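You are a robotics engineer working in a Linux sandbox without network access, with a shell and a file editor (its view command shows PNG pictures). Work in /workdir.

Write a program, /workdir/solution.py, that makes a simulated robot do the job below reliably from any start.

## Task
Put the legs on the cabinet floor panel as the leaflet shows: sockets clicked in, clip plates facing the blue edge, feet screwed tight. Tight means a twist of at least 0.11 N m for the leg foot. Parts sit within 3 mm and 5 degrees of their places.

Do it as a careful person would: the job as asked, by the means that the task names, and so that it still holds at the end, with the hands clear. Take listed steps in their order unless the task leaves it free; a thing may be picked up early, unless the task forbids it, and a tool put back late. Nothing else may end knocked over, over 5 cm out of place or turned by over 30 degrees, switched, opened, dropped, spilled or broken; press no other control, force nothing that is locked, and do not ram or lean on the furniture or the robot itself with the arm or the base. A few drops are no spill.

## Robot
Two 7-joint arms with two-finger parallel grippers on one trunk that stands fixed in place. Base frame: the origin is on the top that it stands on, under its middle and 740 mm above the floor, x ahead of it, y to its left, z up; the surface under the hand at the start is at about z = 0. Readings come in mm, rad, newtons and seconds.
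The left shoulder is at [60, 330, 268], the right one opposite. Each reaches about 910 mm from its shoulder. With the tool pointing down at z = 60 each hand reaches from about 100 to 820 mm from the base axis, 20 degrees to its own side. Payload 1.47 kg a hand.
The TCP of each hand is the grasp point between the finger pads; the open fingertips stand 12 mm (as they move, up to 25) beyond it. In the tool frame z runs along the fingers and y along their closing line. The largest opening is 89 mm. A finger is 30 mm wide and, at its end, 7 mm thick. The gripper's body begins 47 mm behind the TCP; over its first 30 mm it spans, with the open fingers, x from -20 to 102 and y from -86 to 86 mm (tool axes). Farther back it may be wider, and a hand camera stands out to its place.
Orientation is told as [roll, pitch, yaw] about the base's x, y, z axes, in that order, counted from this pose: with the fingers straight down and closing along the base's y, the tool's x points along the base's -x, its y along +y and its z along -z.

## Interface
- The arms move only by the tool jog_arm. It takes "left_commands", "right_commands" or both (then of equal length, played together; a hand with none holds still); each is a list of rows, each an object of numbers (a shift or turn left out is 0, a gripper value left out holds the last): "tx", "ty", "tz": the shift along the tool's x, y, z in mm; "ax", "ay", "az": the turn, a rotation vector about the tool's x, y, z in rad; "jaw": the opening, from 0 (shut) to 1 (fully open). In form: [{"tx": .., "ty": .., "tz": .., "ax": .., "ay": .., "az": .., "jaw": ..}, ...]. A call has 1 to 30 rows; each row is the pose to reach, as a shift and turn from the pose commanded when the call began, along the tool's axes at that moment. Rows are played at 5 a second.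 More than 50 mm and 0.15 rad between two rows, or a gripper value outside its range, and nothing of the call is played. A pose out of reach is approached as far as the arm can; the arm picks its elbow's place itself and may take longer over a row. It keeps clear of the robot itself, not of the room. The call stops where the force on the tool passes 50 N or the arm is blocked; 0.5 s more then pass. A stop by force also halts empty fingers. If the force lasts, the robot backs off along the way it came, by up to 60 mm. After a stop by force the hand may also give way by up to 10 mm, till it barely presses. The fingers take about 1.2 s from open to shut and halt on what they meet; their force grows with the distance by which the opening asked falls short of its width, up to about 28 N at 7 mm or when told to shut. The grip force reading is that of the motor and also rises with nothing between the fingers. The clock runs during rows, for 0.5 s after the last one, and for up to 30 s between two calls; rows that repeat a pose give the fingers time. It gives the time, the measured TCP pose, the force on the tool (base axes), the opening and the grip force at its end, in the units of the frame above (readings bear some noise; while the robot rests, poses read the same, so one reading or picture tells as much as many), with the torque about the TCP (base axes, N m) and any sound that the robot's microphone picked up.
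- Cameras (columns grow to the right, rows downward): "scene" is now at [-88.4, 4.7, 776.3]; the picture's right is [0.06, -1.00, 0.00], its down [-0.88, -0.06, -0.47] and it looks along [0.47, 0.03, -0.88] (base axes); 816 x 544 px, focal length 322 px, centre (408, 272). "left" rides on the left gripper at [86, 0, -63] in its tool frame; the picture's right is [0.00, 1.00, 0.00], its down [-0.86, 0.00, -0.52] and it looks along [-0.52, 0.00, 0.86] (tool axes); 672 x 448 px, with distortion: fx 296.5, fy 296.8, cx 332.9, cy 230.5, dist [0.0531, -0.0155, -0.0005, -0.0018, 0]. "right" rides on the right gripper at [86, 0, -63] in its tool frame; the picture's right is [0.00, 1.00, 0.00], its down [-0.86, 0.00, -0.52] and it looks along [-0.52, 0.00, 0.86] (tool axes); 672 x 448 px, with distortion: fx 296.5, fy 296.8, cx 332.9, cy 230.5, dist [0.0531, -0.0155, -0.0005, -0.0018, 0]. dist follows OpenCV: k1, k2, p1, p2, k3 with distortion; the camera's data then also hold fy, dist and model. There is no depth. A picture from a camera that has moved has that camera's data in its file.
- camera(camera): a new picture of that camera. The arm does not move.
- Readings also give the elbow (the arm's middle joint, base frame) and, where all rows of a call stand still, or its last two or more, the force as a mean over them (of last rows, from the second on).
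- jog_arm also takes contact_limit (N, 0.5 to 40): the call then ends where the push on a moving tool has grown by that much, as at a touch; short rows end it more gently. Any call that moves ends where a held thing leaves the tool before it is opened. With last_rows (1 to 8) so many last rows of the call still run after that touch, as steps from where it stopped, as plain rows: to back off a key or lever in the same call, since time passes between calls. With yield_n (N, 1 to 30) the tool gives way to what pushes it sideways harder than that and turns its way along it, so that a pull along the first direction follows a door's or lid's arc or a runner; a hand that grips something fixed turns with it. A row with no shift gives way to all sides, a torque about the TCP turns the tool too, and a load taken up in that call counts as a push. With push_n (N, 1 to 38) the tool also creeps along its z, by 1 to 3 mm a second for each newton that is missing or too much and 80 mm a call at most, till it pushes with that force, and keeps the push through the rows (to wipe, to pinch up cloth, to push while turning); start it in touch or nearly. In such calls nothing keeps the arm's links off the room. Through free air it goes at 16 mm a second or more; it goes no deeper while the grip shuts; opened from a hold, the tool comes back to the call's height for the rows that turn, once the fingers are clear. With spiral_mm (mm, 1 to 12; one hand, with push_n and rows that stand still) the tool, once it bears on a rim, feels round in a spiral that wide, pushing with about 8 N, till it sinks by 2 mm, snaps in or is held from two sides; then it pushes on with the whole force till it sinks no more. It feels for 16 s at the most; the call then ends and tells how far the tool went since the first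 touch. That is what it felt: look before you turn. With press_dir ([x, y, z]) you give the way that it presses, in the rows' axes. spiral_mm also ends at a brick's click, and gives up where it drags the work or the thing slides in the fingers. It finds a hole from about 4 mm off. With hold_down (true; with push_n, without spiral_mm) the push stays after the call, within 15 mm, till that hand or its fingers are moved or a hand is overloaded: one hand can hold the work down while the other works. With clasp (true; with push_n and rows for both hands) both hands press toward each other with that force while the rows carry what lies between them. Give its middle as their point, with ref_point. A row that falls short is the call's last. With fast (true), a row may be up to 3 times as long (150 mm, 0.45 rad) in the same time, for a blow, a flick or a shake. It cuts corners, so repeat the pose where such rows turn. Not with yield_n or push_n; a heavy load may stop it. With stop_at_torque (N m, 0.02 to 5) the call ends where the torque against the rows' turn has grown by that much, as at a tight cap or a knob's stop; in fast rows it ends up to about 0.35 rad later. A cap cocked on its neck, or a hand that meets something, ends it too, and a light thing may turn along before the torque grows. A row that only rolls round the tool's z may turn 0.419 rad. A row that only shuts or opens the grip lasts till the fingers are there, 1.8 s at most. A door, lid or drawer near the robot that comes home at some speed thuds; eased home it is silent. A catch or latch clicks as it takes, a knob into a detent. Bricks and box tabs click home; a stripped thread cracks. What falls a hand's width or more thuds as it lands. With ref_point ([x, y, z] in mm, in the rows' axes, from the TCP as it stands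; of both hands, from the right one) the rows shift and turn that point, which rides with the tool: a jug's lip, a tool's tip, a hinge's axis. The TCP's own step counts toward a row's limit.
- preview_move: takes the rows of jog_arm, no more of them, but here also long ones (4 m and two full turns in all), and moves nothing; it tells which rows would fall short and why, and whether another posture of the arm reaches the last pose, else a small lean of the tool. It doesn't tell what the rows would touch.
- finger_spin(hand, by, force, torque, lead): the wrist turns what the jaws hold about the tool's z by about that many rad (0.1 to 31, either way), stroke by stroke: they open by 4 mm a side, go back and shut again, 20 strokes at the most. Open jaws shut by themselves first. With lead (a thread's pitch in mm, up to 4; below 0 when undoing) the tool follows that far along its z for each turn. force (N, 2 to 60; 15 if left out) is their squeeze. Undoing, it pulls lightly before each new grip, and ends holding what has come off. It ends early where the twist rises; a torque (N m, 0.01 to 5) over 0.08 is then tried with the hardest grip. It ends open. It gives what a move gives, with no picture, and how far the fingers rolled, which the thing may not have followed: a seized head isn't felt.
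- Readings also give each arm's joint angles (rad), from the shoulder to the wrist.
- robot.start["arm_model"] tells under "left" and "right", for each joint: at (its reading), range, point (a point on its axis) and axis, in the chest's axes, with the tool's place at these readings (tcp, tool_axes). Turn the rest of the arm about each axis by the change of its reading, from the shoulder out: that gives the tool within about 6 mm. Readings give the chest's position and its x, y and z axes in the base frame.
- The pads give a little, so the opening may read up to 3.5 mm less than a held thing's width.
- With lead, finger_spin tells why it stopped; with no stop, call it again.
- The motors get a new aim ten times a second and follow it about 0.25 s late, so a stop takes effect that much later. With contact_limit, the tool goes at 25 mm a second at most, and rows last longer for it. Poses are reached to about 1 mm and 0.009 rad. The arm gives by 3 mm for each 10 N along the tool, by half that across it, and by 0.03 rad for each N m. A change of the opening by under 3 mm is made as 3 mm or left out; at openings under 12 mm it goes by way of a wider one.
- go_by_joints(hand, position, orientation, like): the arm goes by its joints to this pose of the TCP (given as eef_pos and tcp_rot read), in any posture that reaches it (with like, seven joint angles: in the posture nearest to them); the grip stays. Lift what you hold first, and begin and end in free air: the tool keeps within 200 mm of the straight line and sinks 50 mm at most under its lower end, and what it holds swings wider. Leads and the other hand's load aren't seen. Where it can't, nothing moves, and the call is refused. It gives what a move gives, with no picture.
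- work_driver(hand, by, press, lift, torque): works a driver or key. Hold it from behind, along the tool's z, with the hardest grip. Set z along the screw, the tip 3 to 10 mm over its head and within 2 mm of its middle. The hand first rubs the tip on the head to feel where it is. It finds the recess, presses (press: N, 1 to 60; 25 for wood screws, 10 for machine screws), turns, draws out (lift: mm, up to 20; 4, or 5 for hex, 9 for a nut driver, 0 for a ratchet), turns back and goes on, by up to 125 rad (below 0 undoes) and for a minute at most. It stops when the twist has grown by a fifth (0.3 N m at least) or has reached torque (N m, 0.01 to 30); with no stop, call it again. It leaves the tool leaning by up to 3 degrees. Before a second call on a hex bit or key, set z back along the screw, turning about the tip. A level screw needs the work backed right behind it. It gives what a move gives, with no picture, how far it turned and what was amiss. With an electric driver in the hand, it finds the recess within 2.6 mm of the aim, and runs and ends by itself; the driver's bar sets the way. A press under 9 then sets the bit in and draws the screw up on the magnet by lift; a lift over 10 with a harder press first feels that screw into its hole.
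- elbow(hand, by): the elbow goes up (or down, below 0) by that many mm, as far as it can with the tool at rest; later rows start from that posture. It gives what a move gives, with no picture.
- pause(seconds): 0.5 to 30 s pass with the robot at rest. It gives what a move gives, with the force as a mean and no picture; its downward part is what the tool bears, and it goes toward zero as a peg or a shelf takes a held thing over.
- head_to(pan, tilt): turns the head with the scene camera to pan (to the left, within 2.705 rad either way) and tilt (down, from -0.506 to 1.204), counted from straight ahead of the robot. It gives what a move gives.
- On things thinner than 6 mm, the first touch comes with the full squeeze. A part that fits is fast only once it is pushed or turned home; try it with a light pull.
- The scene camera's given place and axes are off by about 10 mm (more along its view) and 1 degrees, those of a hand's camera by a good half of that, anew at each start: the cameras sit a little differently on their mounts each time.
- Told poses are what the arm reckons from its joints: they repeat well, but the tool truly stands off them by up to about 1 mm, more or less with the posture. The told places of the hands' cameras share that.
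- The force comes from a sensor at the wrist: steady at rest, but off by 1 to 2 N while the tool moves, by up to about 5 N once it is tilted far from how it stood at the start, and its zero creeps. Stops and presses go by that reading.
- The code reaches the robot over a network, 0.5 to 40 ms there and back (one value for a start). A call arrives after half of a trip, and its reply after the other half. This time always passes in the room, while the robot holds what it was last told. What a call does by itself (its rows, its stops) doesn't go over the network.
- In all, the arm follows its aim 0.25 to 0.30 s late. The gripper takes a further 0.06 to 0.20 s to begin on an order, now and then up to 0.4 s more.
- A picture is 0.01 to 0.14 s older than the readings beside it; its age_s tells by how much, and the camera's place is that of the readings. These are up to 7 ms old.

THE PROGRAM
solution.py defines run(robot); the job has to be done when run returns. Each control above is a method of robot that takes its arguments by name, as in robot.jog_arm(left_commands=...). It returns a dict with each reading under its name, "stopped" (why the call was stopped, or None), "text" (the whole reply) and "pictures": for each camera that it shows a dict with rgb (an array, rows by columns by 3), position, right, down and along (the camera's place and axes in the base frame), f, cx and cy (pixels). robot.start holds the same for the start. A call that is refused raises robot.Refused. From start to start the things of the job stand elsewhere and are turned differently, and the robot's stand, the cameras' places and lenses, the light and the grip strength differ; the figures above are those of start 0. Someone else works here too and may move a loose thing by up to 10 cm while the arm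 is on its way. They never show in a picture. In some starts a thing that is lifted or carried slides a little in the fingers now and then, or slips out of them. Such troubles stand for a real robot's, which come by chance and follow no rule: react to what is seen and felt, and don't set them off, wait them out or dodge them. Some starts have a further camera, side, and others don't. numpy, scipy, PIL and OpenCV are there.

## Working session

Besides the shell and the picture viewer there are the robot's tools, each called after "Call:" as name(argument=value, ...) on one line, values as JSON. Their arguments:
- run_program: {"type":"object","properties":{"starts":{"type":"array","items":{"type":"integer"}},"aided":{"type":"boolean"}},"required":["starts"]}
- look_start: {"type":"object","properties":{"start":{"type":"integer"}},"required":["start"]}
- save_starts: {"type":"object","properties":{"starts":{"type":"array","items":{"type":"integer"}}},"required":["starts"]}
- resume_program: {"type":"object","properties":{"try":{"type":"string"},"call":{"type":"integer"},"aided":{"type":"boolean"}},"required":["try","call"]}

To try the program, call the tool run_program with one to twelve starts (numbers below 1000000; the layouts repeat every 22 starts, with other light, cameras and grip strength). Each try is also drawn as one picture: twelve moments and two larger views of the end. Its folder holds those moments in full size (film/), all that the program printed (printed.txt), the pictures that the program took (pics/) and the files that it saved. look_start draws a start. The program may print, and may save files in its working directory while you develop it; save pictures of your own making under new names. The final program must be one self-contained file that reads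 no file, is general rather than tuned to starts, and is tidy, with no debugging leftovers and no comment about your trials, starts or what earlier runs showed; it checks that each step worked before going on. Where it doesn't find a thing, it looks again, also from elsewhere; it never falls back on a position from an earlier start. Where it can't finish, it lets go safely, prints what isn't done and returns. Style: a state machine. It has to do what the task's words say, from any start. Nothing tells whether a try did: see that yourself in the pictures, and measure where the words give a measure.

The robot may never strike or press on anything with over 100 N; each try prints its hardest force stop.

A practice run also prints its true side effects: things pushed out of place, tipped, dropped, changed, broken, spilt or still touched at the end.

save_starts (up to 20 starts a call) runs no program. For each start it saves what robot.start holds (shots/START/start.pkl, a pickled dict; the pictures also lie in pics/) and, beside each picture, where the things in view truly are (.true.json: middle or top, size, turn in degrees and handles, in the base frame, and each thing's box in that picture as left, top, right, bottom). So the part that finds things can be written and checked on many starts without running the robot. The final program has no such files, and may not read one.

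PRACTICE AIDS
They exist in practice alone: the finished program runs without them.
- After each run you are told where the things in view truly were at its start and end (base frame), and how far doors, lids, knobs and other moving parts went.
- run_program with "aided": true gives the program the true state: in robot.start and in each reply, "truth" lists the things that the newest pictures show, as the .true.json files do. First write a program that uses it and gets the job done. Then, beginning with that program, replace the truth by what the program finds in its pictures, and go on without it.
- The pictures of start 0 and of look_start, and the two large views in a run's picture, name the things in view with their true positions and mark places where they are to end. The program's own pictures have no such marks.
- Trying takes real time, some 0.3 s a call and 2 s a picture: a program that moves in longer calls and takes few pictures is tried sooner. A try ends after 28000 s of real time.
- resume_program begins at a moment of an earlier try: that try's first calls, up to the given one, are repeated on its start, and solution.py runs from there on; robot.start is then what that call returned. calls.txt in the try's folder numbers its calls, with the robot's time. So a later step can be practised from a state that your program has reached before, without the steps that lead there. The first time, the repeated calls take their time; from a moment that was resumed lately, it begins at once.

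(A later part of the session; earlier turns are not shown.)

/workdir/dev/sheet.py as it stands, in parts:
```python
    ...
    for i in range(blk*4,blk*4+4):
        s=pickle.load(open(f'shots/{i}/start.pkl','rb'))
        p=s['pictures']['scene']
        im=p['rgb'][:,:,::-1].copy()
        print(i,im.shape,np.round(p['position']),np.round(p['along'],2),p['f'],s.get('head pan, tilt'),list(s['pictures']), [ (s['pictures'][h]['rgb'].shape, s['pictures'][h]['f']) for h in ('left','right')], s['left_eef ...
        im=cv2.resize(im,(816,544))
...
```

View /workdir/view/sheet0.png

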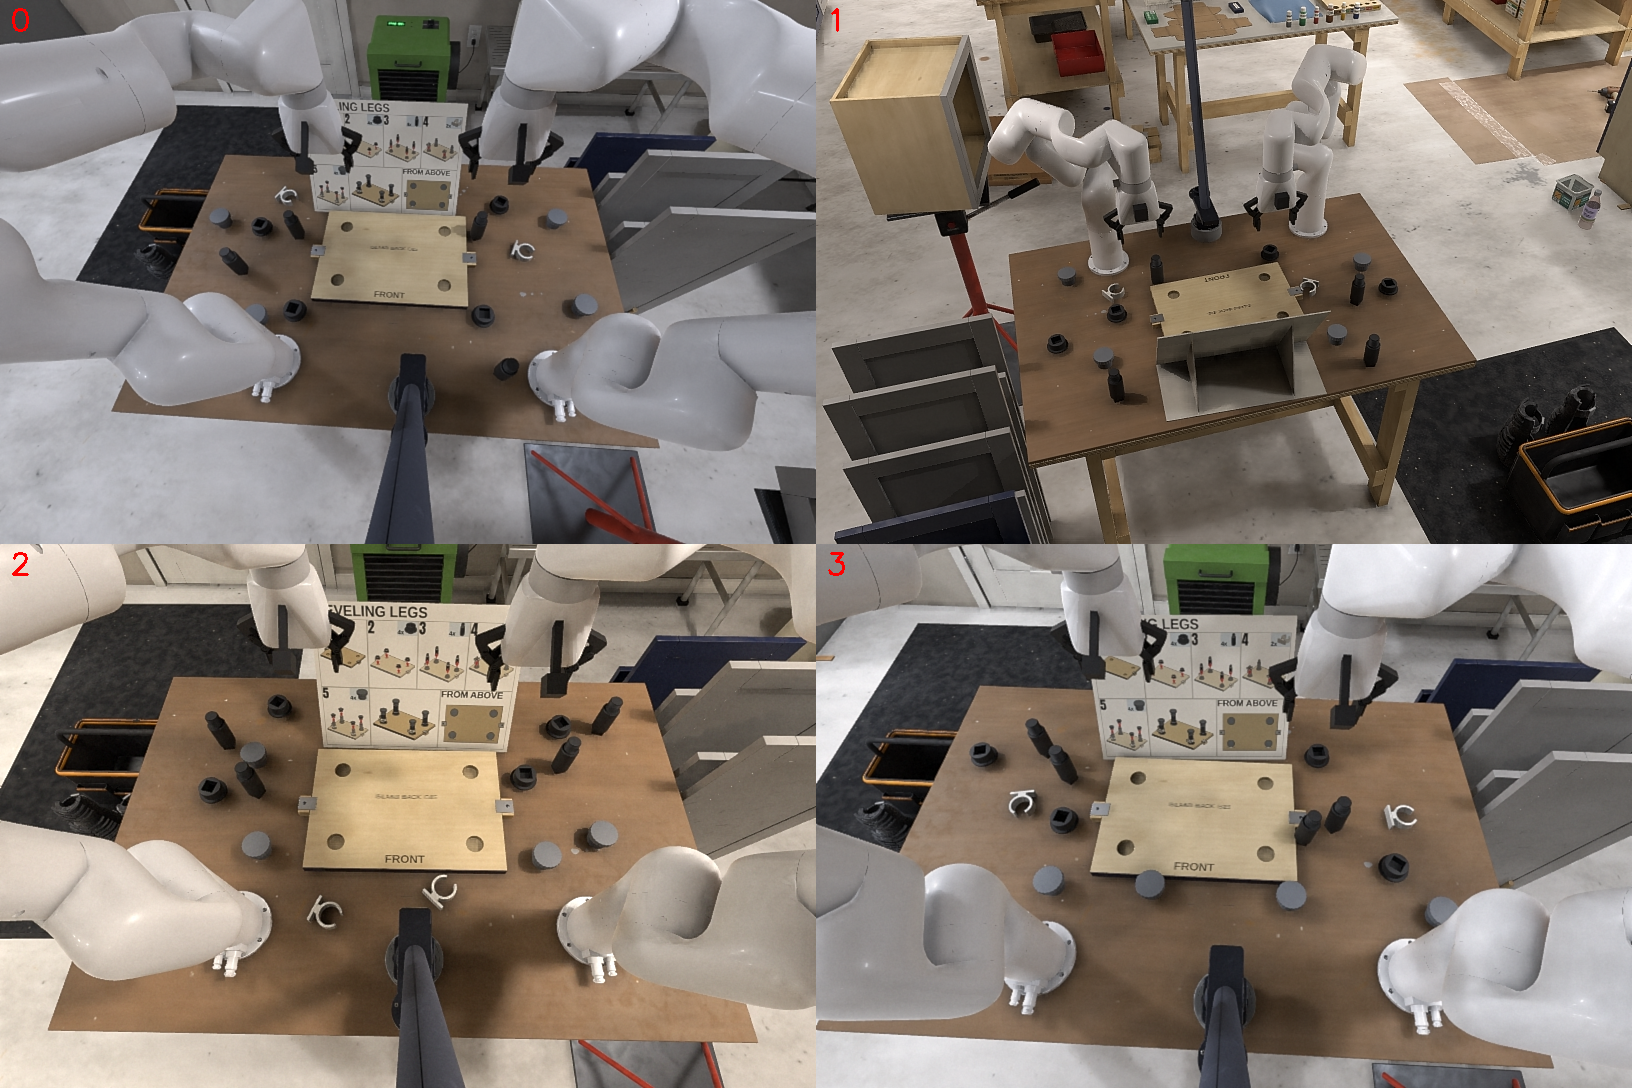

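View /workdir/view/sheet1.png

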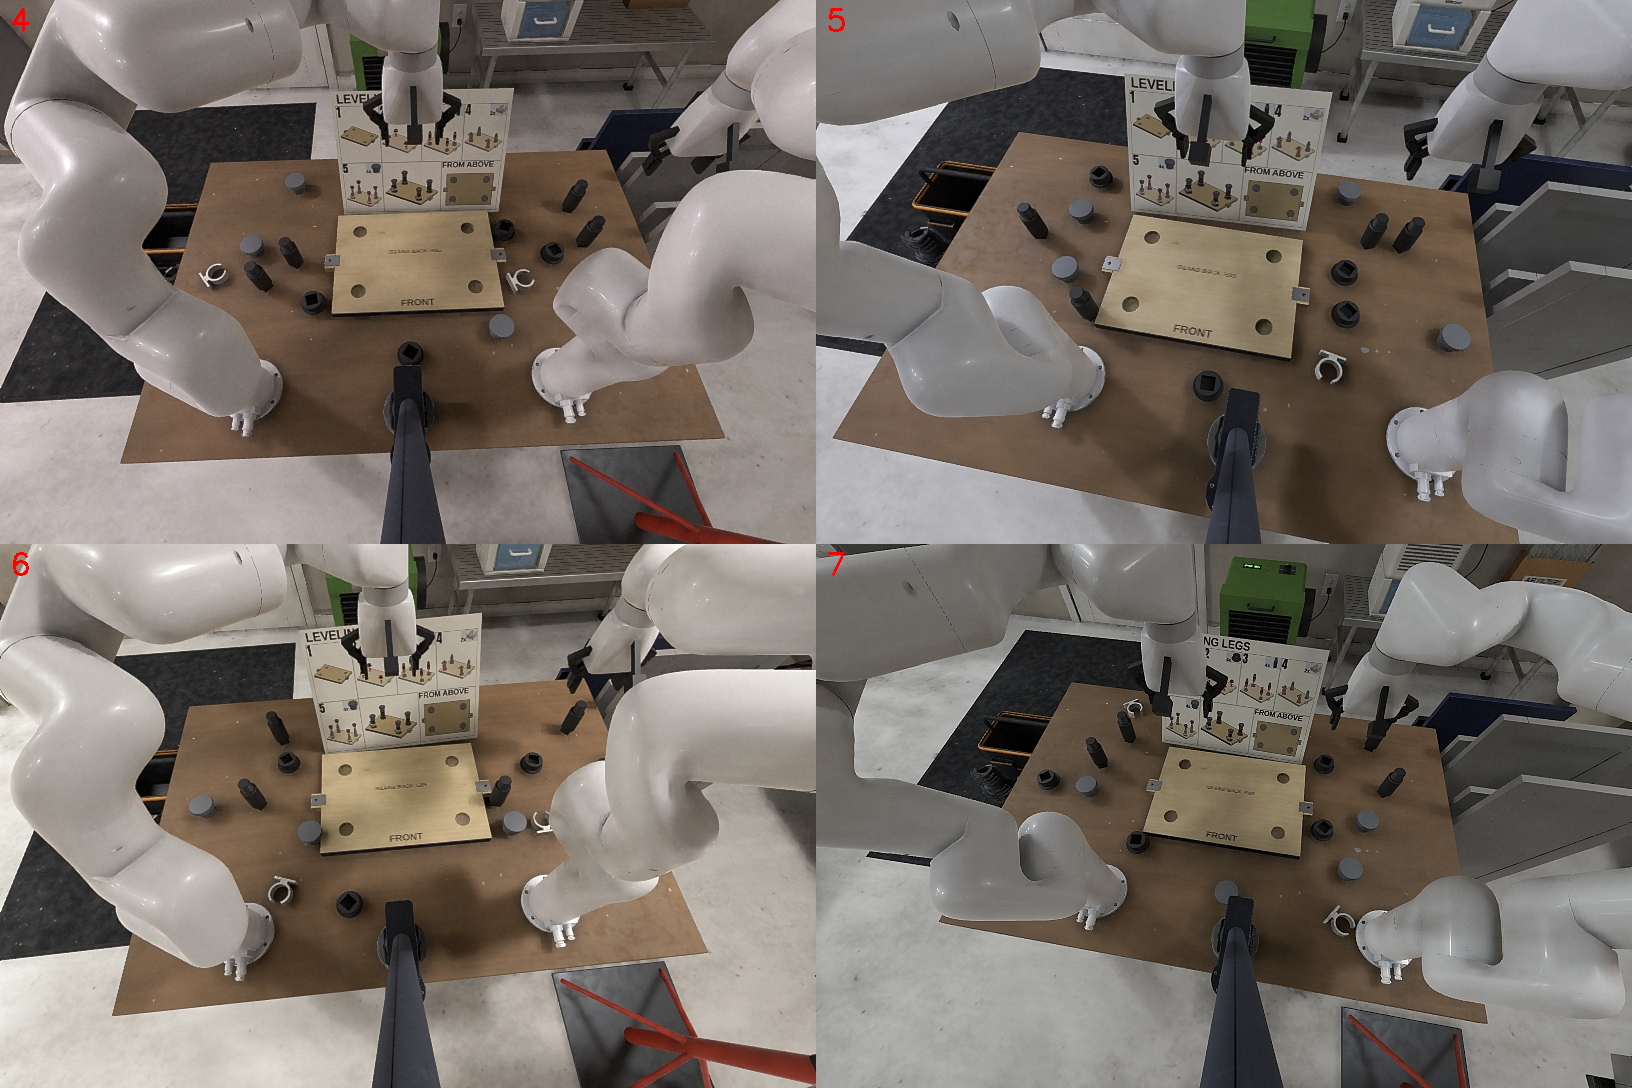

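View /workdir/view/sheet2.png

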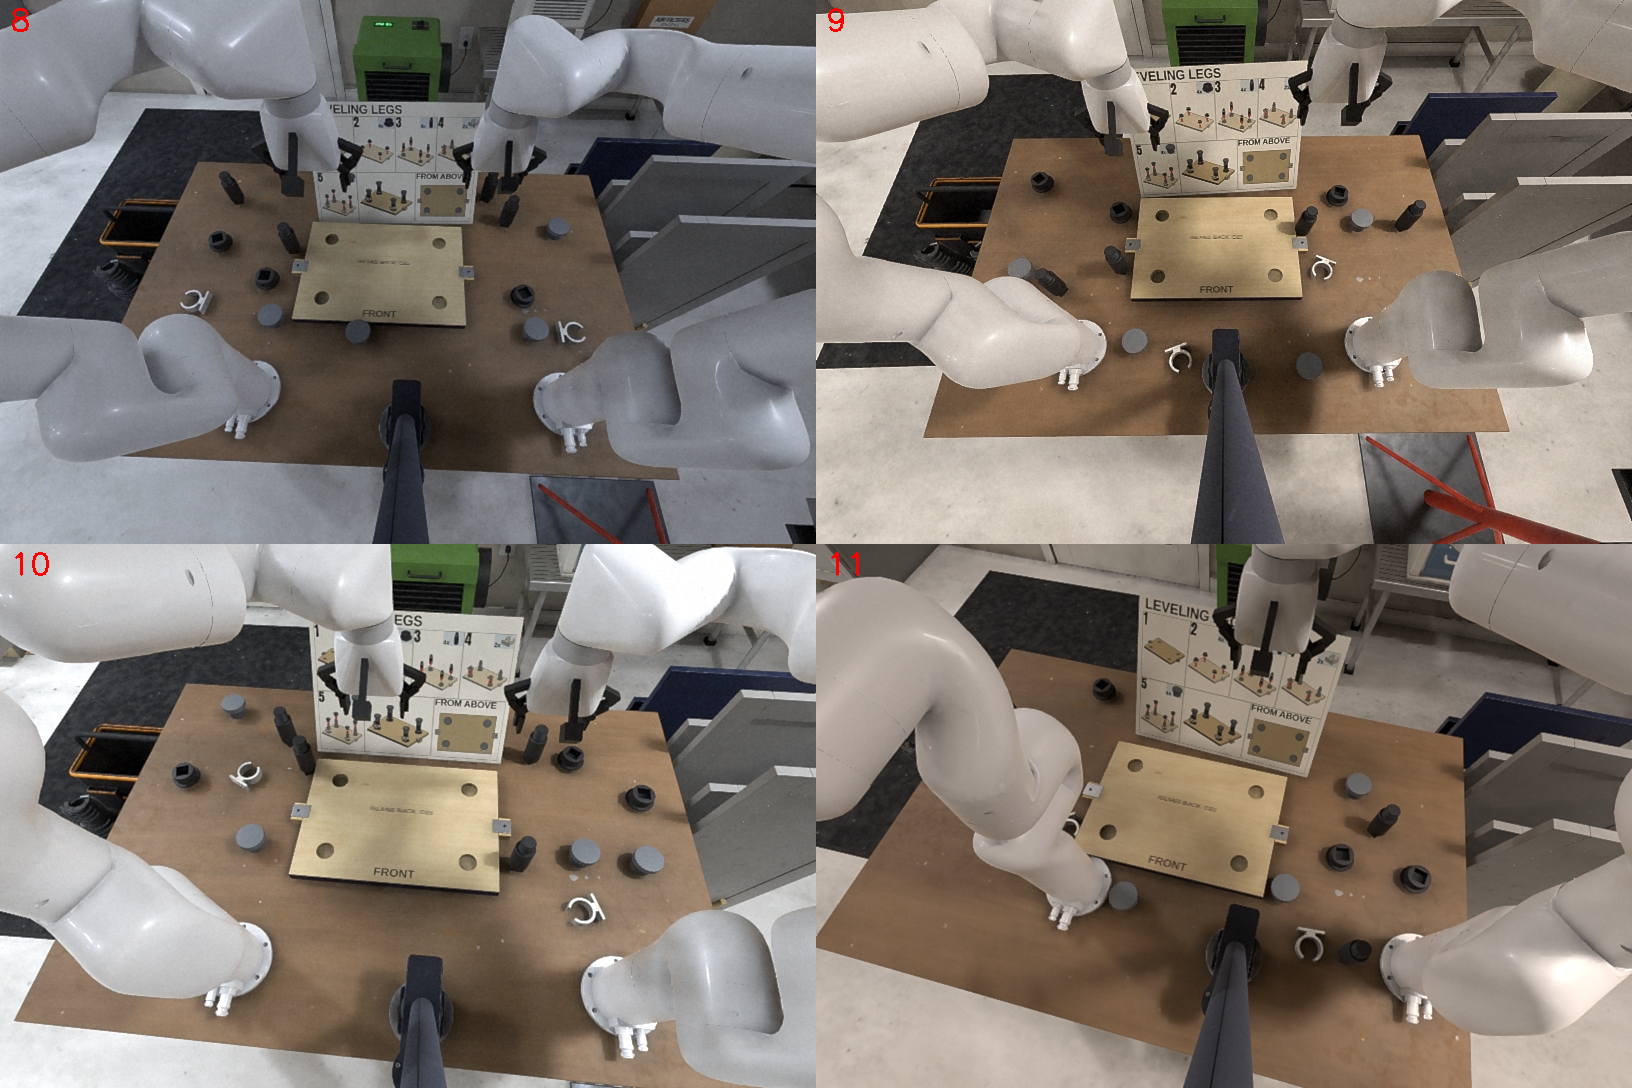

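View /workdir/view/sheet3.png

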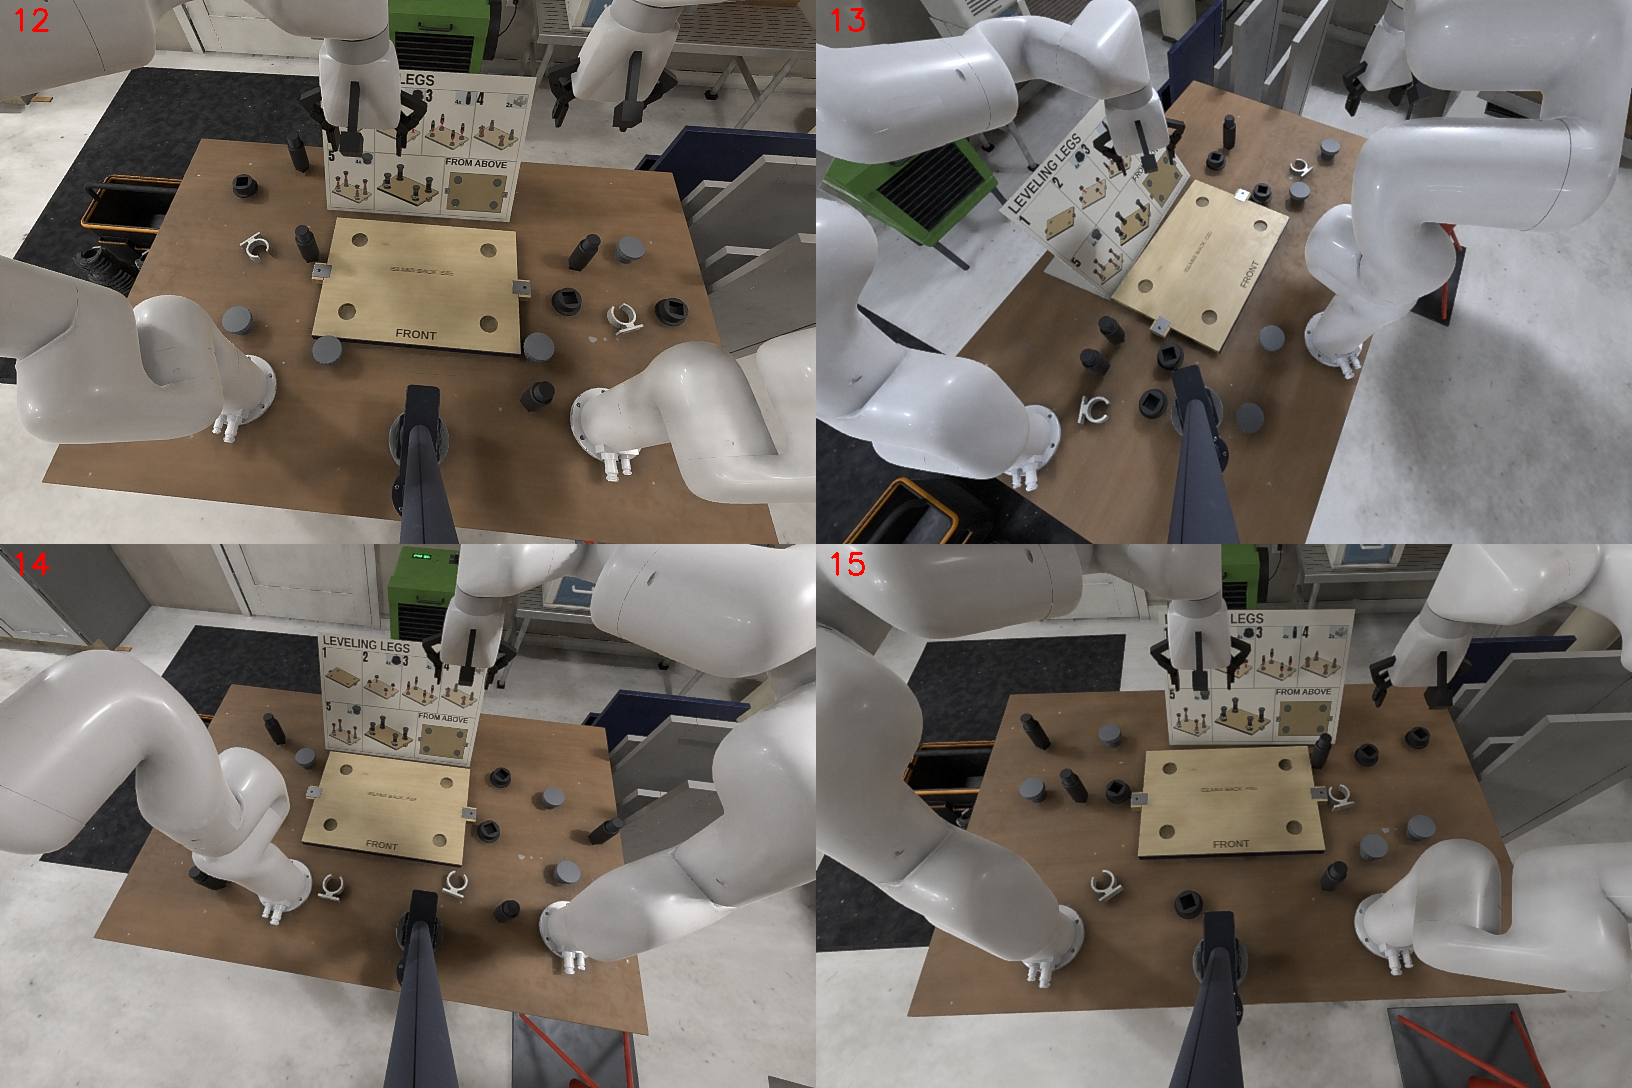

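```bash
cd /workdir; cat > dev/truth.py <<'E'
import json,glob,numpy as np
import matplotlib
E
python3 -c "import matplotlib; print(matplotlib.__version__)"; pip list 2>/dev/null | head -50; python3 - <<'E'
import json,glob
for i in range(20):
    th={}
    for f in glob.glob(f'/workdir/shots/{i}/pics/*.true.json'):
        for t in json.load(open(f))['things']:
            th[(t['name'],tuple(t['centre']))]=t
    from collections import Counter
    print(i,dict(Counter(k[0] for k in th)), set((t['name'],tuple(t['size'])) for t in th.values()) if i<3 else '', [ (t['centre'],t['yaw']) for t in th.values() if t['name']=='leaflet'])
E
```

```text
0 {'cabinet leg': 4, 'toe kick clip': 2, 'leg socket': 4, 'leg foot': 4, 'leaflet': 1} {('cabinet leg', (38.0, 38.0, 104.0)), ('leg foot', (54.0, 54.0, 38.0)), ('leg socket', (58.0, 58.0, 35.0)), ('toe kick clip', (50.0, 55.0, 20.0)), ('leaflet', (420.0, 193.0, 265.0))} [([601.0, 108.0, 133.0], -90.0)]
1 {'cabinet leg': 4, 'toe kick clip': 2, 'leg socket': 4, 'leg foot': 4, 'leaflet': 1} {('cabinet leg', (38.0, 38.0, 104.0)), ('leg foot', (54.0, 54.0, 38.0)), ('leg socket', (58.0, 58.0, 35.0)), ('toe kick clip', (50.0, 55.0, 20.0)), ('leaflet', (420.0, 193.0, 265.0))} [([621.0, -69.0, 133.0], -94.0)]
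2 {'cabinet leg': 4, 'toe kick clip': 2, 'leg socket': 4, 'leg foot': 4, 'leaflet': 1} {('cabinet leg', (38.0, 38.0, 104.0)), ('leg foot', (54.0, 54.0, 38.0)), ('leg socket', (58.0, 58.0, 35.0)), ('toe kick clip', (50.0, 55.0, 20.0)), ('leaflet', (420.0, 193.0, 265.0))} [([558.0, 1.0, 133.0], -91.0)]
3 {'cabinet leg': 4, 'toe kick clip': 2, 'leg socket': 4, 'leg foot': 4, 'leaflet': 1}  [([610.0, 97.0, 133.0], -87.0)]
4 {'cabinet leg': 4, 'toe kick clip': 2, 'leg socket': 4, 'leg foot': 3, 'leaflet': 1}  [([605.0, -55.0, 133.0], -91.0)]
5 {'cabinet leg': 4, 'toe kick clip': 1, 'leg socket': 4, 'leg foot': 4, 'leaflet': 1}  [([574.0, 128.0, 133.0], -87.0)]
6 {'cabinet leg': 4, 'toe kick clip': 2, 'leg socket': 4, 'leg foot': 3, 'leaflet': 1}  [([614.0, -41.0, 133.0], -87.0)]
7 {'cabinet leg': 4, 'toe kick clip': 2, 'leg socket': 4, 'leg foot': 4, 'leaflet': 1}  [([615.0, 88.0, 133.0], -92.0)]
8 {'cabinet leg': 4, 'toe kick clip': 2, 'leg socket': 3, 'leg foot': 4, 'leaflet': 1}  [([612.0, 50.0, 133.0], -88.0)]
9 {'cabinet leg': 4, 'toe kick clip': 2, 'leg socket': 3, 'leg foot': 4, 'leaflet': 1}  [([570.0, 19.0, 133.0], -87.0)]
10 {'cabinet leg': 4, 'toe kick clip': 2, 'leg socket': 3, 'leg foot': 4, 'leaflet': 1}  [([629.0, 70.0, 133.0], -90.0)]
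11 {'cabinet leg': 4, 'toe kick clip': 2, 'leg socket': 4, 'leg foot': 4, 'leaflet': 1}  [([525.0, 131.0, 133.0], -93.0)]
12 {'cabinet leg': 4, 'toe kick clip': 2, 'leg socket': 4, 'leg foot': 4, 'leaflet': 1}  [([578.0, 41.0, 133.0], -89.0)]
13 {'cabinet leg': 4, 'toe kick clip': 2, 'leg socket': 4, 'leg foot': 4, 'leaflet': 1}  [([524.0, 56.0, 133.0], -42.0)]
14 {'cabinet leg': 4, 'toe kick clip': 2, 'leg socket': 4, 'leg foot': 4, 'leaflet': 1}  [([562.0, 131.0, 133.0], -90.0)]
15 {'cabinet leg': 4, 'toe kick clip': 2, 'leg socket': 4, 'leg foot': 4, 'leaflet': 1}  [([618.0, -98.0, 133.0], -92.0)]
16 {'cabinet leg': 3, 'toe kick clip': 2, 'leg foot': 4, 'leg socket': 2, 'leaflet': 1}  [([579.0, 74.0, 133.0], -90.0)]
17 {'cabinet leg': 4, 'toe kick clip': 2, 'leg socket': 4, 'leg foot': 4, 'leaflet': 1}  [([600.0, 54.0, 133.0], -90.0)]
18 {'cabinet leg': 4, 'toe kick clip': 2, 'leg socket': 4, 'leg foot': 3, 'leaflet': 1}  [([507.0, 80.0, 133.0], -90.0)]
19 {'cabinet leg': 4, 'toe kick clip': 2, 'leg socket': 4, 'leg foot': 4, 'leaflet': 1}  [([627.0, 62.0, 133.0], -91.0)]Traceback (most recent call last):
  File "<string>", line 1, in <module>
    import matplotlib; print(matplotlib.__version__)
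    ^^^^^^^^^^^^^^^^^
ModuleNotFoundError: No module named 'matplotlib'
```

Call:
save_starts(starts=[20,21,22,23,24,25,26,27,28,29,30,31,32,33,34,35,36,37,38,39])

```text
shots/20: start.pkl, pics/000_scene.true.json, pics/000_right.true.json, pics/000_left.true.json
shots/21: start.pkl, pics/000_scene.true.json, pics/000_right.true.json, pics/000_left.true.json
shots/22: start.pkl, pics/000_scene.true.json, pics/000_right.true.json, pics/000_left.true.json
shots/23: start.pkl, pics/000_scene.true.json, pics/000_right.true.json, pics/000_left.true.json
shots/24: start.pkl, pics/000_scene.true.json, pics/000_right.true.json, pics/000_left.true.json
shots/25: start.pkl, pics/000_scene.true.json, pics/000_right.true.json, pics/000_left.true.json
shots/26: start.pkl, pics/000_scene.true.json, pics/000_right.true.json, pics/000_left.true.json
shots/27: start.pkl, pics/000_scene.true.json, pics/000_right.true.json, pics/000_left.true.json
shots/28: start.pkl, pics/000_scene.true.json, pics/000_right.true.json, pics/000_left.true.json
shots/29: start.pkl, pics/000_scene.true.json, pics/000_right.true.json, pics/000_left.true.json
shots/30: start.pkl, pics/000_scene.true.json, pics/000_right.true.json, pics/000_left.true.json
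shots/31: start.pkl, pics/000_scene.true.json, pics/000_right.true.json, pics/000_left.true.json
shots/32: start.pkl, pics/000_scene.true.json, pics/000_right.true.json, pics/000_left.true.json
shots/33: start.pkl, pics/000_scene.true.json, pics/000_right.true.json, pics/000_left.true.json
shots/34: start.pkl, pics/000_scene.true.json, pics/000_right.true.json, pics/000_left.true.json
shots/35: start.pkl, pics/000_scene.true.json, pics/000_right.true.json, pics/000_left.true.json
shots/36: start.pkl, pics/000_scene.true.json, pics/000_right.true.json, pics/000_left.true.json
shots/37: start.pkl, pics/000_scene.true.json, pics/000_right.true.json, pics/000_left.true.json
shots/38: start.pkl, pics/000_scene.true.json, pics/000_right.true.json, pics/000_left.true.json
shots/39: start.pkl, pics/000_scene.true.json, pics/000_right.true.json, pics/000_left.true.json
```

View /workdir/view/sheet4.png

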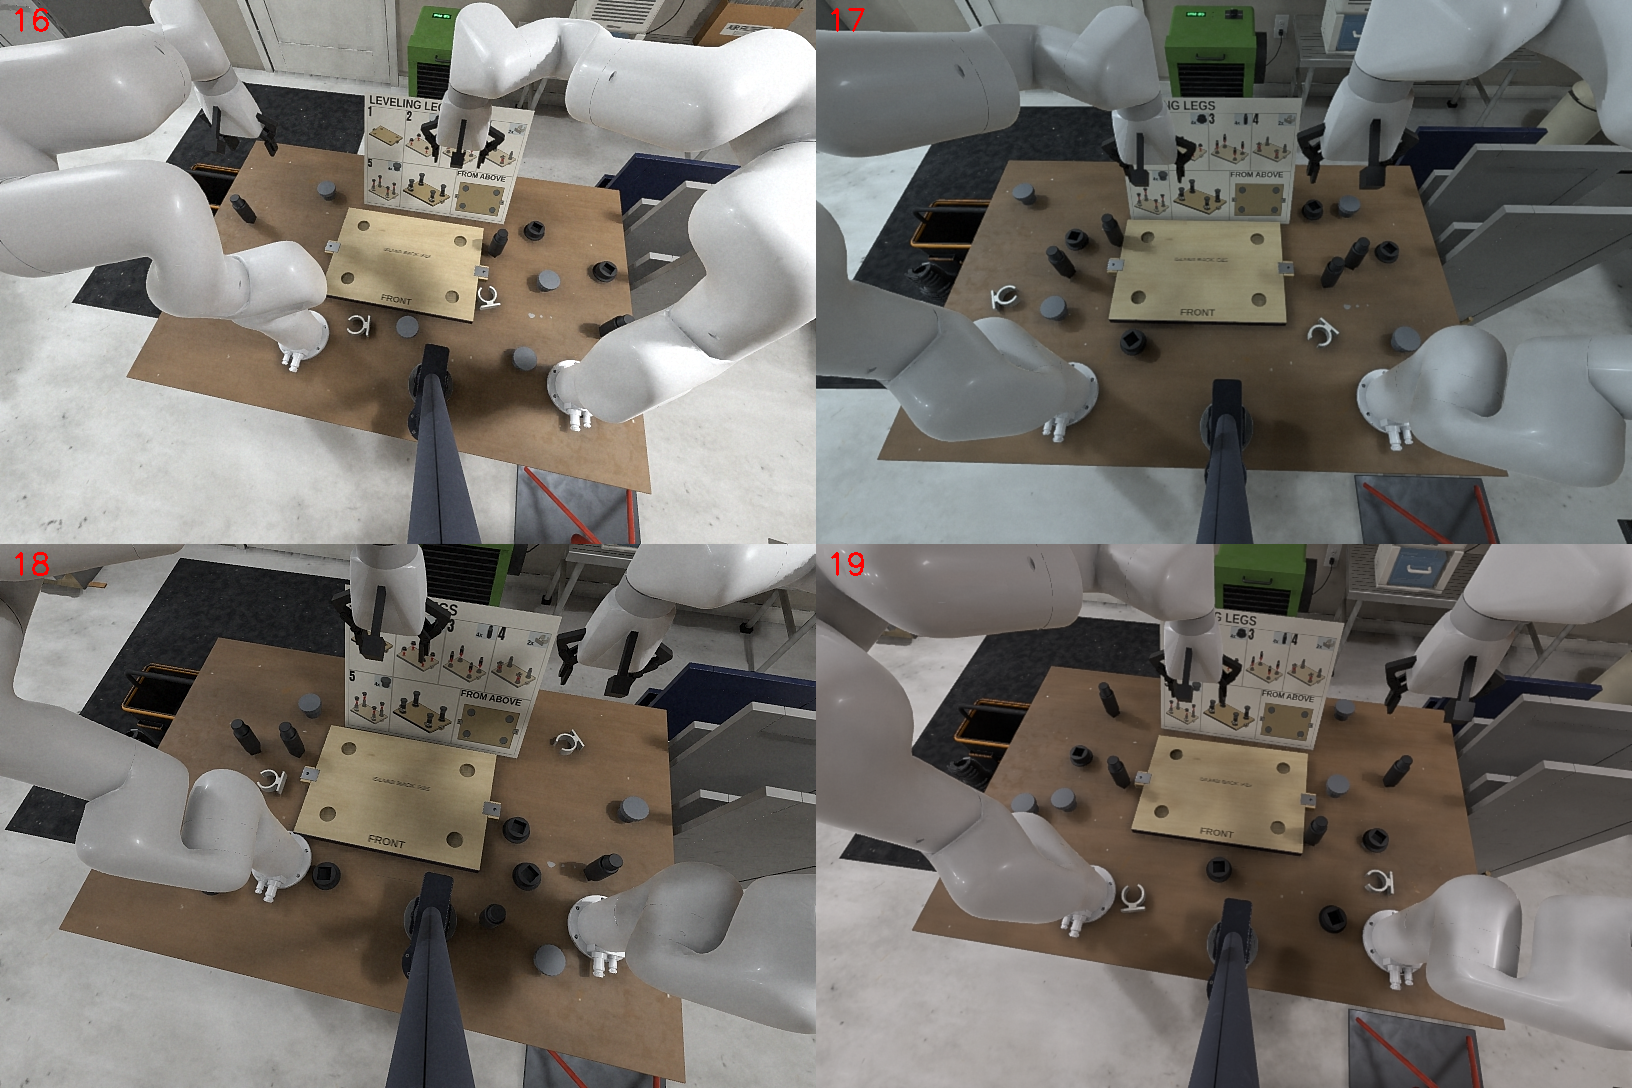

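```bash
cd /workdir; cat > dev/maps.py <<'E'
import json,glob,pickle,numpy as np,cv2
def truth(i):
    th={}
    for f in glob.glob(f'/workdir/shots/{i}/pics/*.true.json'):
        for t in json.load(open(f))['things']:
            th[(t['name'],tuple(t['centre']))]=t
    return list(th.values())
if __name__=='__main__':
  tiles=[]
  for i in range(24):
    th=truth(i)
    if i+22<40:
        th2=truth(i+22)
        same=sum(any(np.allclose(a['centre'],b['centre'],atol=2) for b in th) for a in th2)
        print(i,len(th),len(th2),'same',same)
    im=np.full((270,400,3),255,np.uint8)
    P=lambda x,y:(int(200-y/4),int(215-x/4))
    for y in (330,-330): cv2.circle(im,P(60,y),16,(150,150,150),1)
    cv2.circle(im,P(0,0),12,(150,150,150),1)
    for t in th:
        c={'cabinet leg':(0,0,255),'leg socket':(0,0,0),'leg foot':(255,100,0),'toe kick clip':(0,160,0),'leaflet':(200,0,200)}[t['name']]
        if t['name']=='leaflet':
            b=cv2.boxPoints(((t['centre'][0],t['centre'][1]),(420,193),t['yaw']))
            cv2.polylines(im,[np.array([P(*q) for q in b])],True,c)
        else: cv2.circle(im,P(*t['centre'][:2]),int(t['size'][0]/8),c,-1)
    cv2.putText(im,str(i),(5,20),0,.7,(0,0,0),2); cv2.rectangle(im,(0,0),(399,269),(0,0,0))
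    tiles.append(im)
  cv2.imwrite('view/maps.png',np.vstack([np.hstack(tiles[k*4:k*4+4]) for k in range(6)]))
  for i in range(20,40):
        s=pickle.load(open(f'shots/{i}/start.pkl','rb'))
        p=s['pictures']['scene']
        print(i,p['rgb'].shape,np.round(p['position']),np.round(p['along'],2),p['f'],s.get('head pan, tilt'),list(s['pictures']), [ (s['pictures'][h]['rgb'].shape, s['pictures'][h]['f']) for h in ('left','right')], s['left_eef_pos'],s['right_eef_pos'],s['chest position'])
E
python3 dev/maps.py
```

```text
0 15 15 same 15
1 15 14 same 14
2 15 15 same 15
3 15 15 same 15
4 14 14 same 14
5 14 14 same 14
6 14 14 same 14
7 15 15 same 15
8 14 14 same 14
9 14 14 same 14
10 14 14 same 14
11 15 13 same 13
12 15 14 same 14
13 15 15 same 15
14 15 15 same 15
15 15 15 same 15
16 12 13 same 12
17 15 15 same 15
20 (544, 816, 3) [-87.  -4. 777.] [ 0.49 -0.03 -0.87] 367.9 [-0.054, 1.063] ['scene', 'right', 'left'] [((448, 672, 3), 296.5), ((448, 672, 3), 296.5)] [383.9, 78.2, 317.4] [434.7, -244.0, 330.6] [0.0, -0.0, 267.8]
21 (544, 816, 3) [-82.   7. 783.] [ 0.55  0.05 -0.83] 387.7 [0.094, 0.986] ['scene', 'right', 'left'] [((448, 672, 3), 296.5), ((448, 672, 3), 296.5)] [448.4, 113.6, 250.6] [549.3, -329.7, 250.5] [-0.1, 0.0, 267.9]
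22 (544, 816, 3) [-92.   4. 773.] [ 0.43  0.03 -0.9 ] 343.0 [0.063, 1.121] ['scene', 'right', 'left'] [((448, 672, 3), 296.5), ((448, 672, 3), 296.5)] [362.7, 146.4, 347.5] [428.0, -175.1, 302.9] [-0.1, 0.1, 268.1]
23 (544, 816, 3) [-85.  -8. 779.] [ 0.51 -0.06 -0.86] 343.7 [-0.11, 1.035] ['scene', 'right', 'left'] [((448, 672, 3), 296.5), ((448, 672, 3), 296.5)] [444.4, 131.6, 288.8] [365.2, -284.4, 335.1] [-0.2, -0.0, 268.1]
24 (544, 816, 3) [-91.   0. 774.] [ 0.44  0.   -0.9 ] 412.1 [0.003, 1.114] ['scene', 'right', 'left'] [((448, 672, 3), 296.5), ((448, 672, 3), 296.5)] [387.3, 253.3, 291.3] [432.2, -165.3, 291.6] [0.1, -0.1, 268.0]
25 (544, 816, 3) [-86.   2. 778.] [ 0.49  0.01 -0.87] 338.2 [0.024, 1.056] ['scene', 'right', 'left'] [((448, 672, 3), 296.5), ((448, 672, 3), 296.5)] [421.7, 191.5, 274.9] [421.5, -190.8, 265.6] [-0.0, -0.1, 268.0]
26 (544, 816, 3) [-89.  -5. 776.] [ 0.46 -0.04 -0.88] 417.1 [-0.077, 1.086] ['scene', 'right', 'left'] [((448, 672, 3), 296.5), ((448, 672, 3), 296.5)] [389.3, -43.3, 315.1] [415.8, -488.6, 276.7] [0.0, 0.0, 268.0]
27 (544, 816, 3) [-90.  13. 776.] [ 0.46  0.09 -0.88] 400.8 [0.183, 1.084] ['scene', 'right', 'left'] [((448, 672, 3), 296.5), ((448, 672, 3), 296.5)] [374.1, 116.6, 342.0] [459.4, -304.2, 278.3] [-0.1, -0.1, 268.0]
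28 (544, 816, 3) [-88.   0. 776.] [ 0.48  0.   -0.88] 324.7 [0.003, 1.075] ['scene', 'right', 'left'] [((448, 672, 3), 296.5), ((448, 672, 3), 296.5)] [536.3, -20.5, 244.8] [464.4, -448.8, 245.6] [-0.0, -0.1, 267.8]
29 (544, 816, 3) [-92.  15. 774.] [ 0.44  0.09 -0.89] 325.5 [0.213, 1.107] ['scene', 'right', 'left'] [((448, 672, 3), 296.5), ((448, 672, 3), 296.5)] [429.1, 173.1, 284.7] [365.4, -140.1, 326.1] [-0.1, -0.1, 267.9]
30 (544, 816, 3) [-83.  -2. 781.] [ 0.53 -0.01 -0.85] 390.7 [-0.024, 1.014] ['scene', 'right', 'left'] [((448, 672, 3), 296.5), ((448, 672, 3), 296.5)] [409.1, 217.4, 263.5] [374.9, -113.1, 302.8] [0.1, 0.0, 268.0]
31 (544, 816, 3) [-96.  -6. 770.] [ 0.39 -0.03 -0.92] 325.5 [-0.086, 1.168] ['scene', 'right', 'left'] [((448, 672, 3), 296.5), ((448, 672, 3), 296.5)] [368.1, 133.2, 311.4] [423.0, -187.9, 293.1] [-0.1, 0.1, 267.8]
32 (544, 816, 3) [-86.  13. 780.] [ 0.5   0.09 -0.86] 383.5 [0.171, 1.033] ['scene', 'right', 'left'] [((448, 672, 3), 296.5), ((448, 672, 3), 296.5)] [376.2, 109.5, 328.5] [411.0, -211.0, 290.2] [-0.1, -0.0, 267.8]
33 (544, 816, 3) [-94.  16. 773.] [ 0.42  0.1  -0.9 ] 413.5 [0.236, 1.122] ['scene', 'right', 'left'] [((448, 672, 3), 296.5), ((448, 672, 3), 296.5)] [391.9, 447.9, 298.8] [386.1, 62.1, 347.0] [0.1, -0.1, 267.9]
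34 (544, 816, 3) [-89.   9. 776.] [ 0.47  0.06 -0.88] 304.4 [0.122, 1.079] ['scene', 'right', 'left'] [((448, 672, 3), 296.5), ((448, 672, 3), 296.5)] [379.5, 95.9, 294.0] [424.3, -184.1, 308.3] [-0.0, -0.0, 268.0]
35 (544, 816, 3) [-93. -23. 776.] [ 0.44 -0.15 -0.89] 315.4 [-0.335, 1.089] ['scene', 'right', 'left'] [((448, 672, 3), 296.5), ((448, 672, 3), 296.5)] [388.0, -50.8, 336.3] [399.7, -381.9, 295.3] [0.0, -0.0, 268.1]
36 (544, 816, 3) [-93.  10. 773.] [ 0.43  0.06 -0.9 ] 389.8 [0.147, 1.122] ['scene', 'right', 'left'] [((448, 672, 3), 296.5), ((448, 672, 3), 296.5)] [363.7, 286.4, 313.1] [389.2, -42.7, 307.1] [-0.1, 0.2, 268.1]
37 (544, 816, 3) [-90.  -4. 775.] [ 0.45 -0.03 -0.89] 401.8 [-0.065, 1.098] ['scene', 'right', 'left'] [((448, 672, 3), 296.5), ((448, 672, 3), 296.5)] [389.8, 32.6, 292.8] [439.3, -323.5, 257.7] [-0.1, -0.2, 268.0]
38 (544, 816, 3) [-93.  10. 773.] [ 0.42  0.06 -0.9 ] 358.2 [0.152, 1.131] ['scene', 'right', 'left'] [((448, 672, 3), 296.5), ((448, 672, 3), 296.5)] [408.8, 493.7, 270.9] [459.7, 54.0, 274.4] [0.1, -0.0, 268.0]
39 (544, 816, 3) [-89.  11. 776.] [ 0.47  0.07 -0.88] 382.3 [0.15, 1.077] ['scene', 'right', 'left'] [((448, 672, 3), 296.5), ((448, 672, 3), 296.5)] [438.5, 151.2, 293.4] [353.1, -169.7, 323.7] [0.2, 0.0, 268.0]
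```

View /workdir/view/maps.png

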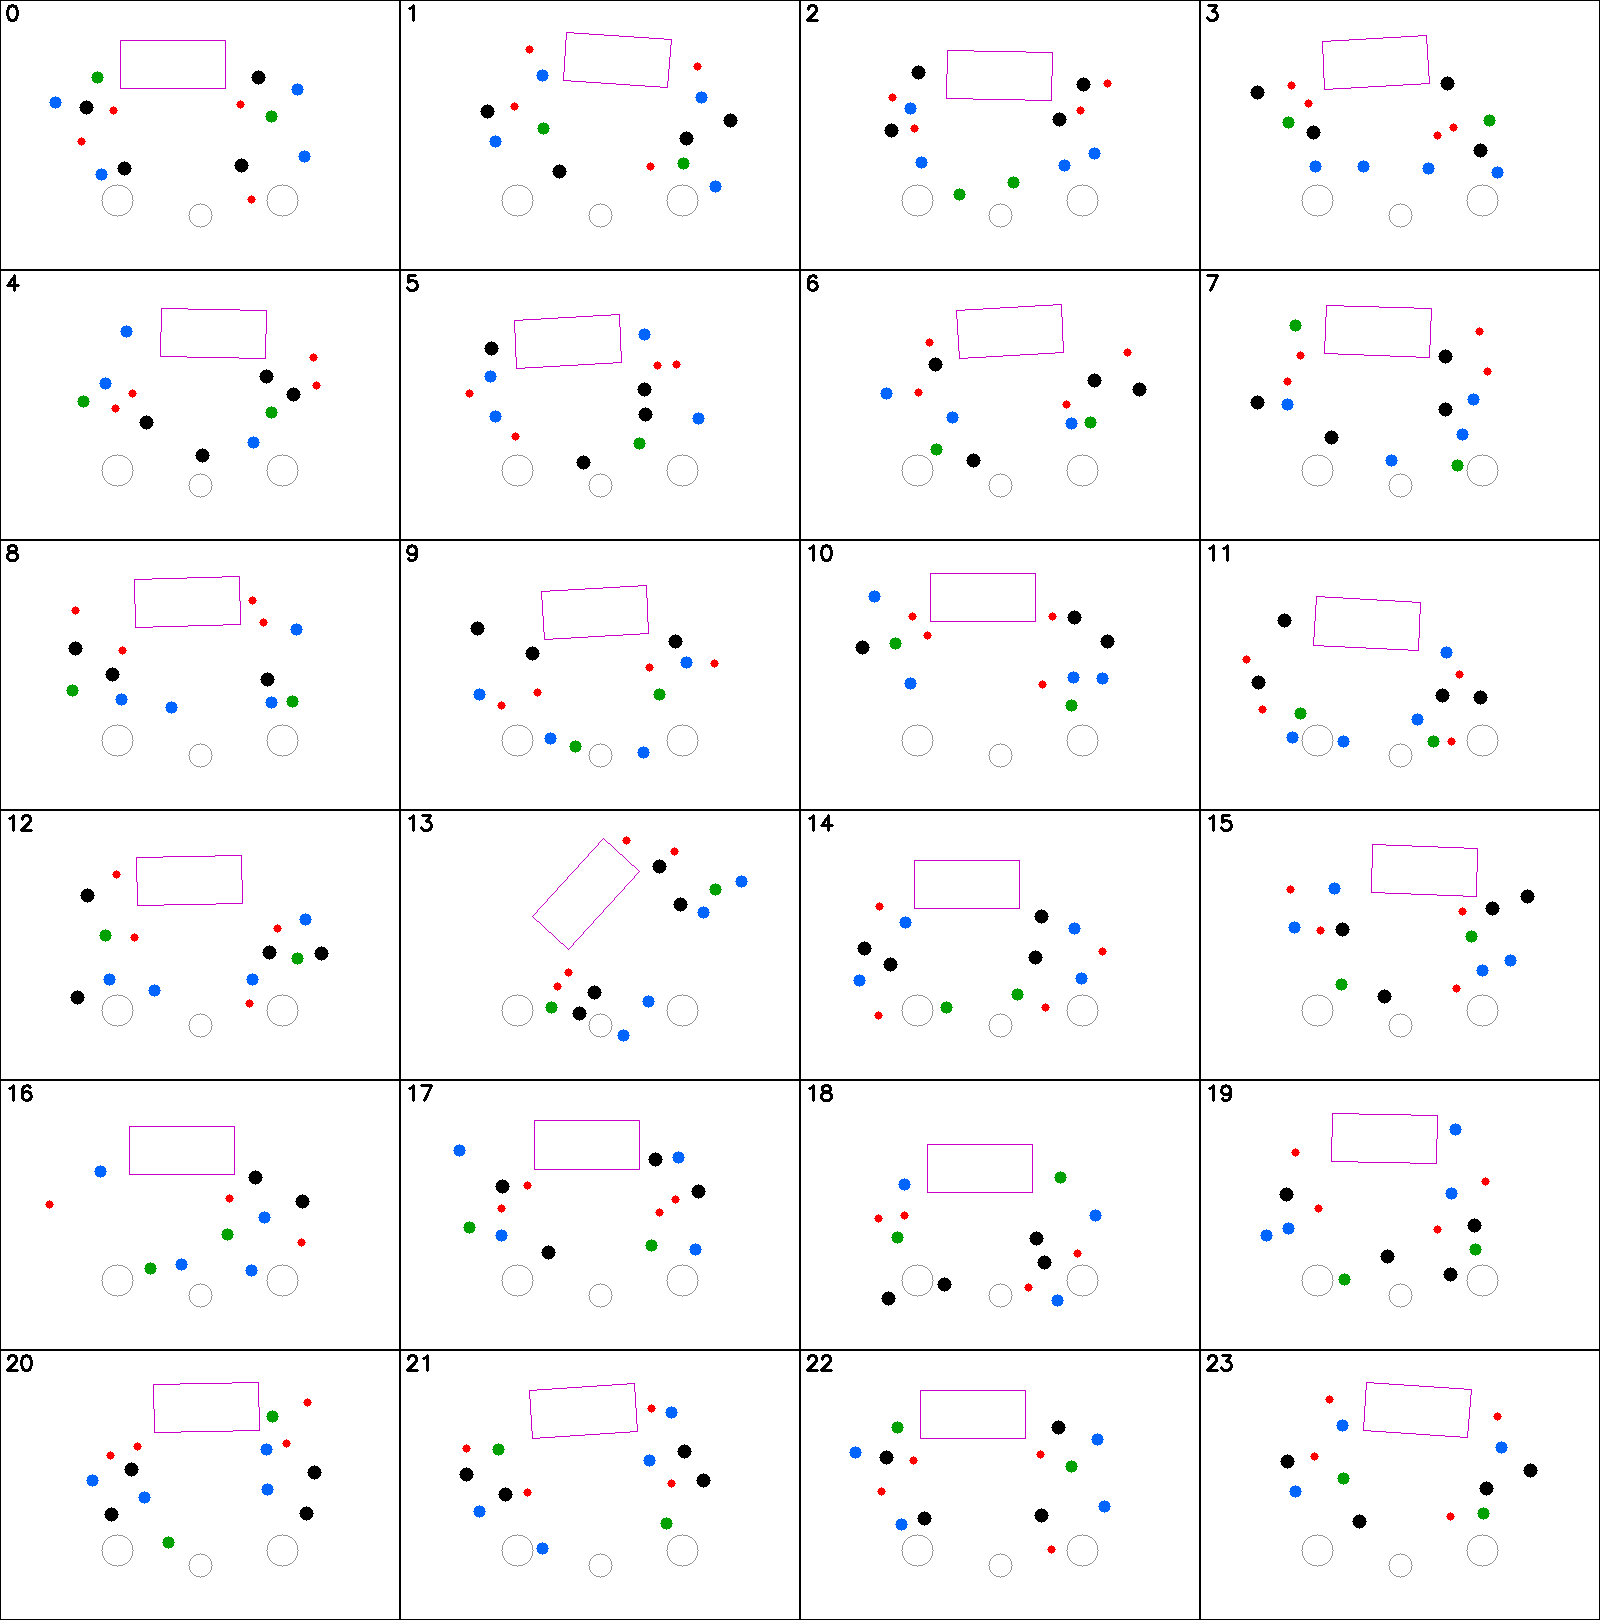

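```bash
cd /workdir; cat > dev/base.py <<'E'
import numpy as np, cv2, pickle, math, time
from scipy.spatial.transform import Rotation as Rot
R0=np.diag([-1.,1,-1])
def rpy(r,p,y): return Rot.from_euler('xyz',[r,p,y]).as_matrix()@R0
class H:
    def __init__(s,robot):
        s.r=robot; s.st=robot.start; s.n=0
    def pose(s,h): return np.array(s.st[h+'_eef_pos']), rpy(*s.st[h+'_tcp_rot'])
    def rows(s,h,p,R,jaw=None,step=45,astep=.14):
        p0,Rr=s.pose(h)
        d=Rr.T@(np.array(p,float)-p0); w=Rot.from_matrix(Rr.T@R).as_rotvec()
        n=int(max(1,np.ceil(np.linalg.norm(d)/step),np.ceil(np.linalg.norm(w)/astep)))
        out=[]
        for k in range(1,n+1):
            f=k/n
            r=dict(zip(('tx','ty','tz','ax','ay','az'),map(float,np.r_[d*f,w*f])))
            if jaw is not None: r['jaw']=jaw
            out.append(r)
        return out
    def show(s,h,tag=''):
        st=s.st
        print(tag,'t',st['t'],h,st[h+'_eef_pos'],st[h+'_tcp_rot'],'F',st[h+'_contact_force'],'T',st[h+'_ft_torque'],'op',st[h+'_opening'],st[h+'_grasp_force'],'q',st[h+'_joint angles'],'stop',st['stopped'])
    def move(s,h,p,R,jaw=None,step=45,hold=0,**kw):
        rows=s.rows(h,p,R,jaw,step); rows+=[rows[-1]]*hold
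        s.st=s.r.jog_arm(**{h+'_commands':rows[:30]},**kw); s.show(h,'move'); return s.st
    def jaw(s,h,j,n=1):
        s.st=s.r.jog_arm(**{h+'_commands':[{'jaw':j}]*n}); s.show(h,'jaw')
    def cam(s,h):
        r=s.r.camera(camera=h); return r['pictures'][h]
E
cat dev/base.py > solution.py; cat >> solution.py <<'E'
def run(robot):
    g=H(robot)
    D=rpy(0,0,0)
    g.move('right',[330,-330,330],D)
    print(g.st['text']); print(g.st.keys(), g.st['pictures'].keys())
    P=rpy(0,-0.56,0)
    for y,z,x in [(108,290,420),(230,250,545),(108,250,545),(0,250,545),(0,130,490),(108,130,490),(230,130,490)]:
        g.move('left',[x-25,y,z],P); g.cam('left')
    g.move('left',[380,200,300],D)
    print(robot.preview_move(left_commands=[{'tz':100},{'tz':100,'az':1.0},{'tz':100,'az':-1.0},{'tx':-900}]))
    # parts
    g.move('right',[330,-287,200],D); g.cam('right')
    g.move('right',[370,-287,70],D); g.cam('right')
    g.move('right',[330,-260,200],D)
    g.move('right',[180,-167,160],D); g.cam('right')
    g.move('right',[198,-167,70],D); g.cam('right')
    g.move('right',[330,-260,200],D)
    g.move('right',[443,-160,140],D); g.cam('right')
    g.move('right',[400,-388,200],D)
    g.move('right',[480,-388,70],D); g.cam('right')
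    g.move('right',[480,-388,200],D)
    g.move('right',[330,-50,200],D); g.cam('right')
    g.move('right',[260,-50,60],D); g.cam('right')
E
```

```text
(no output)
```

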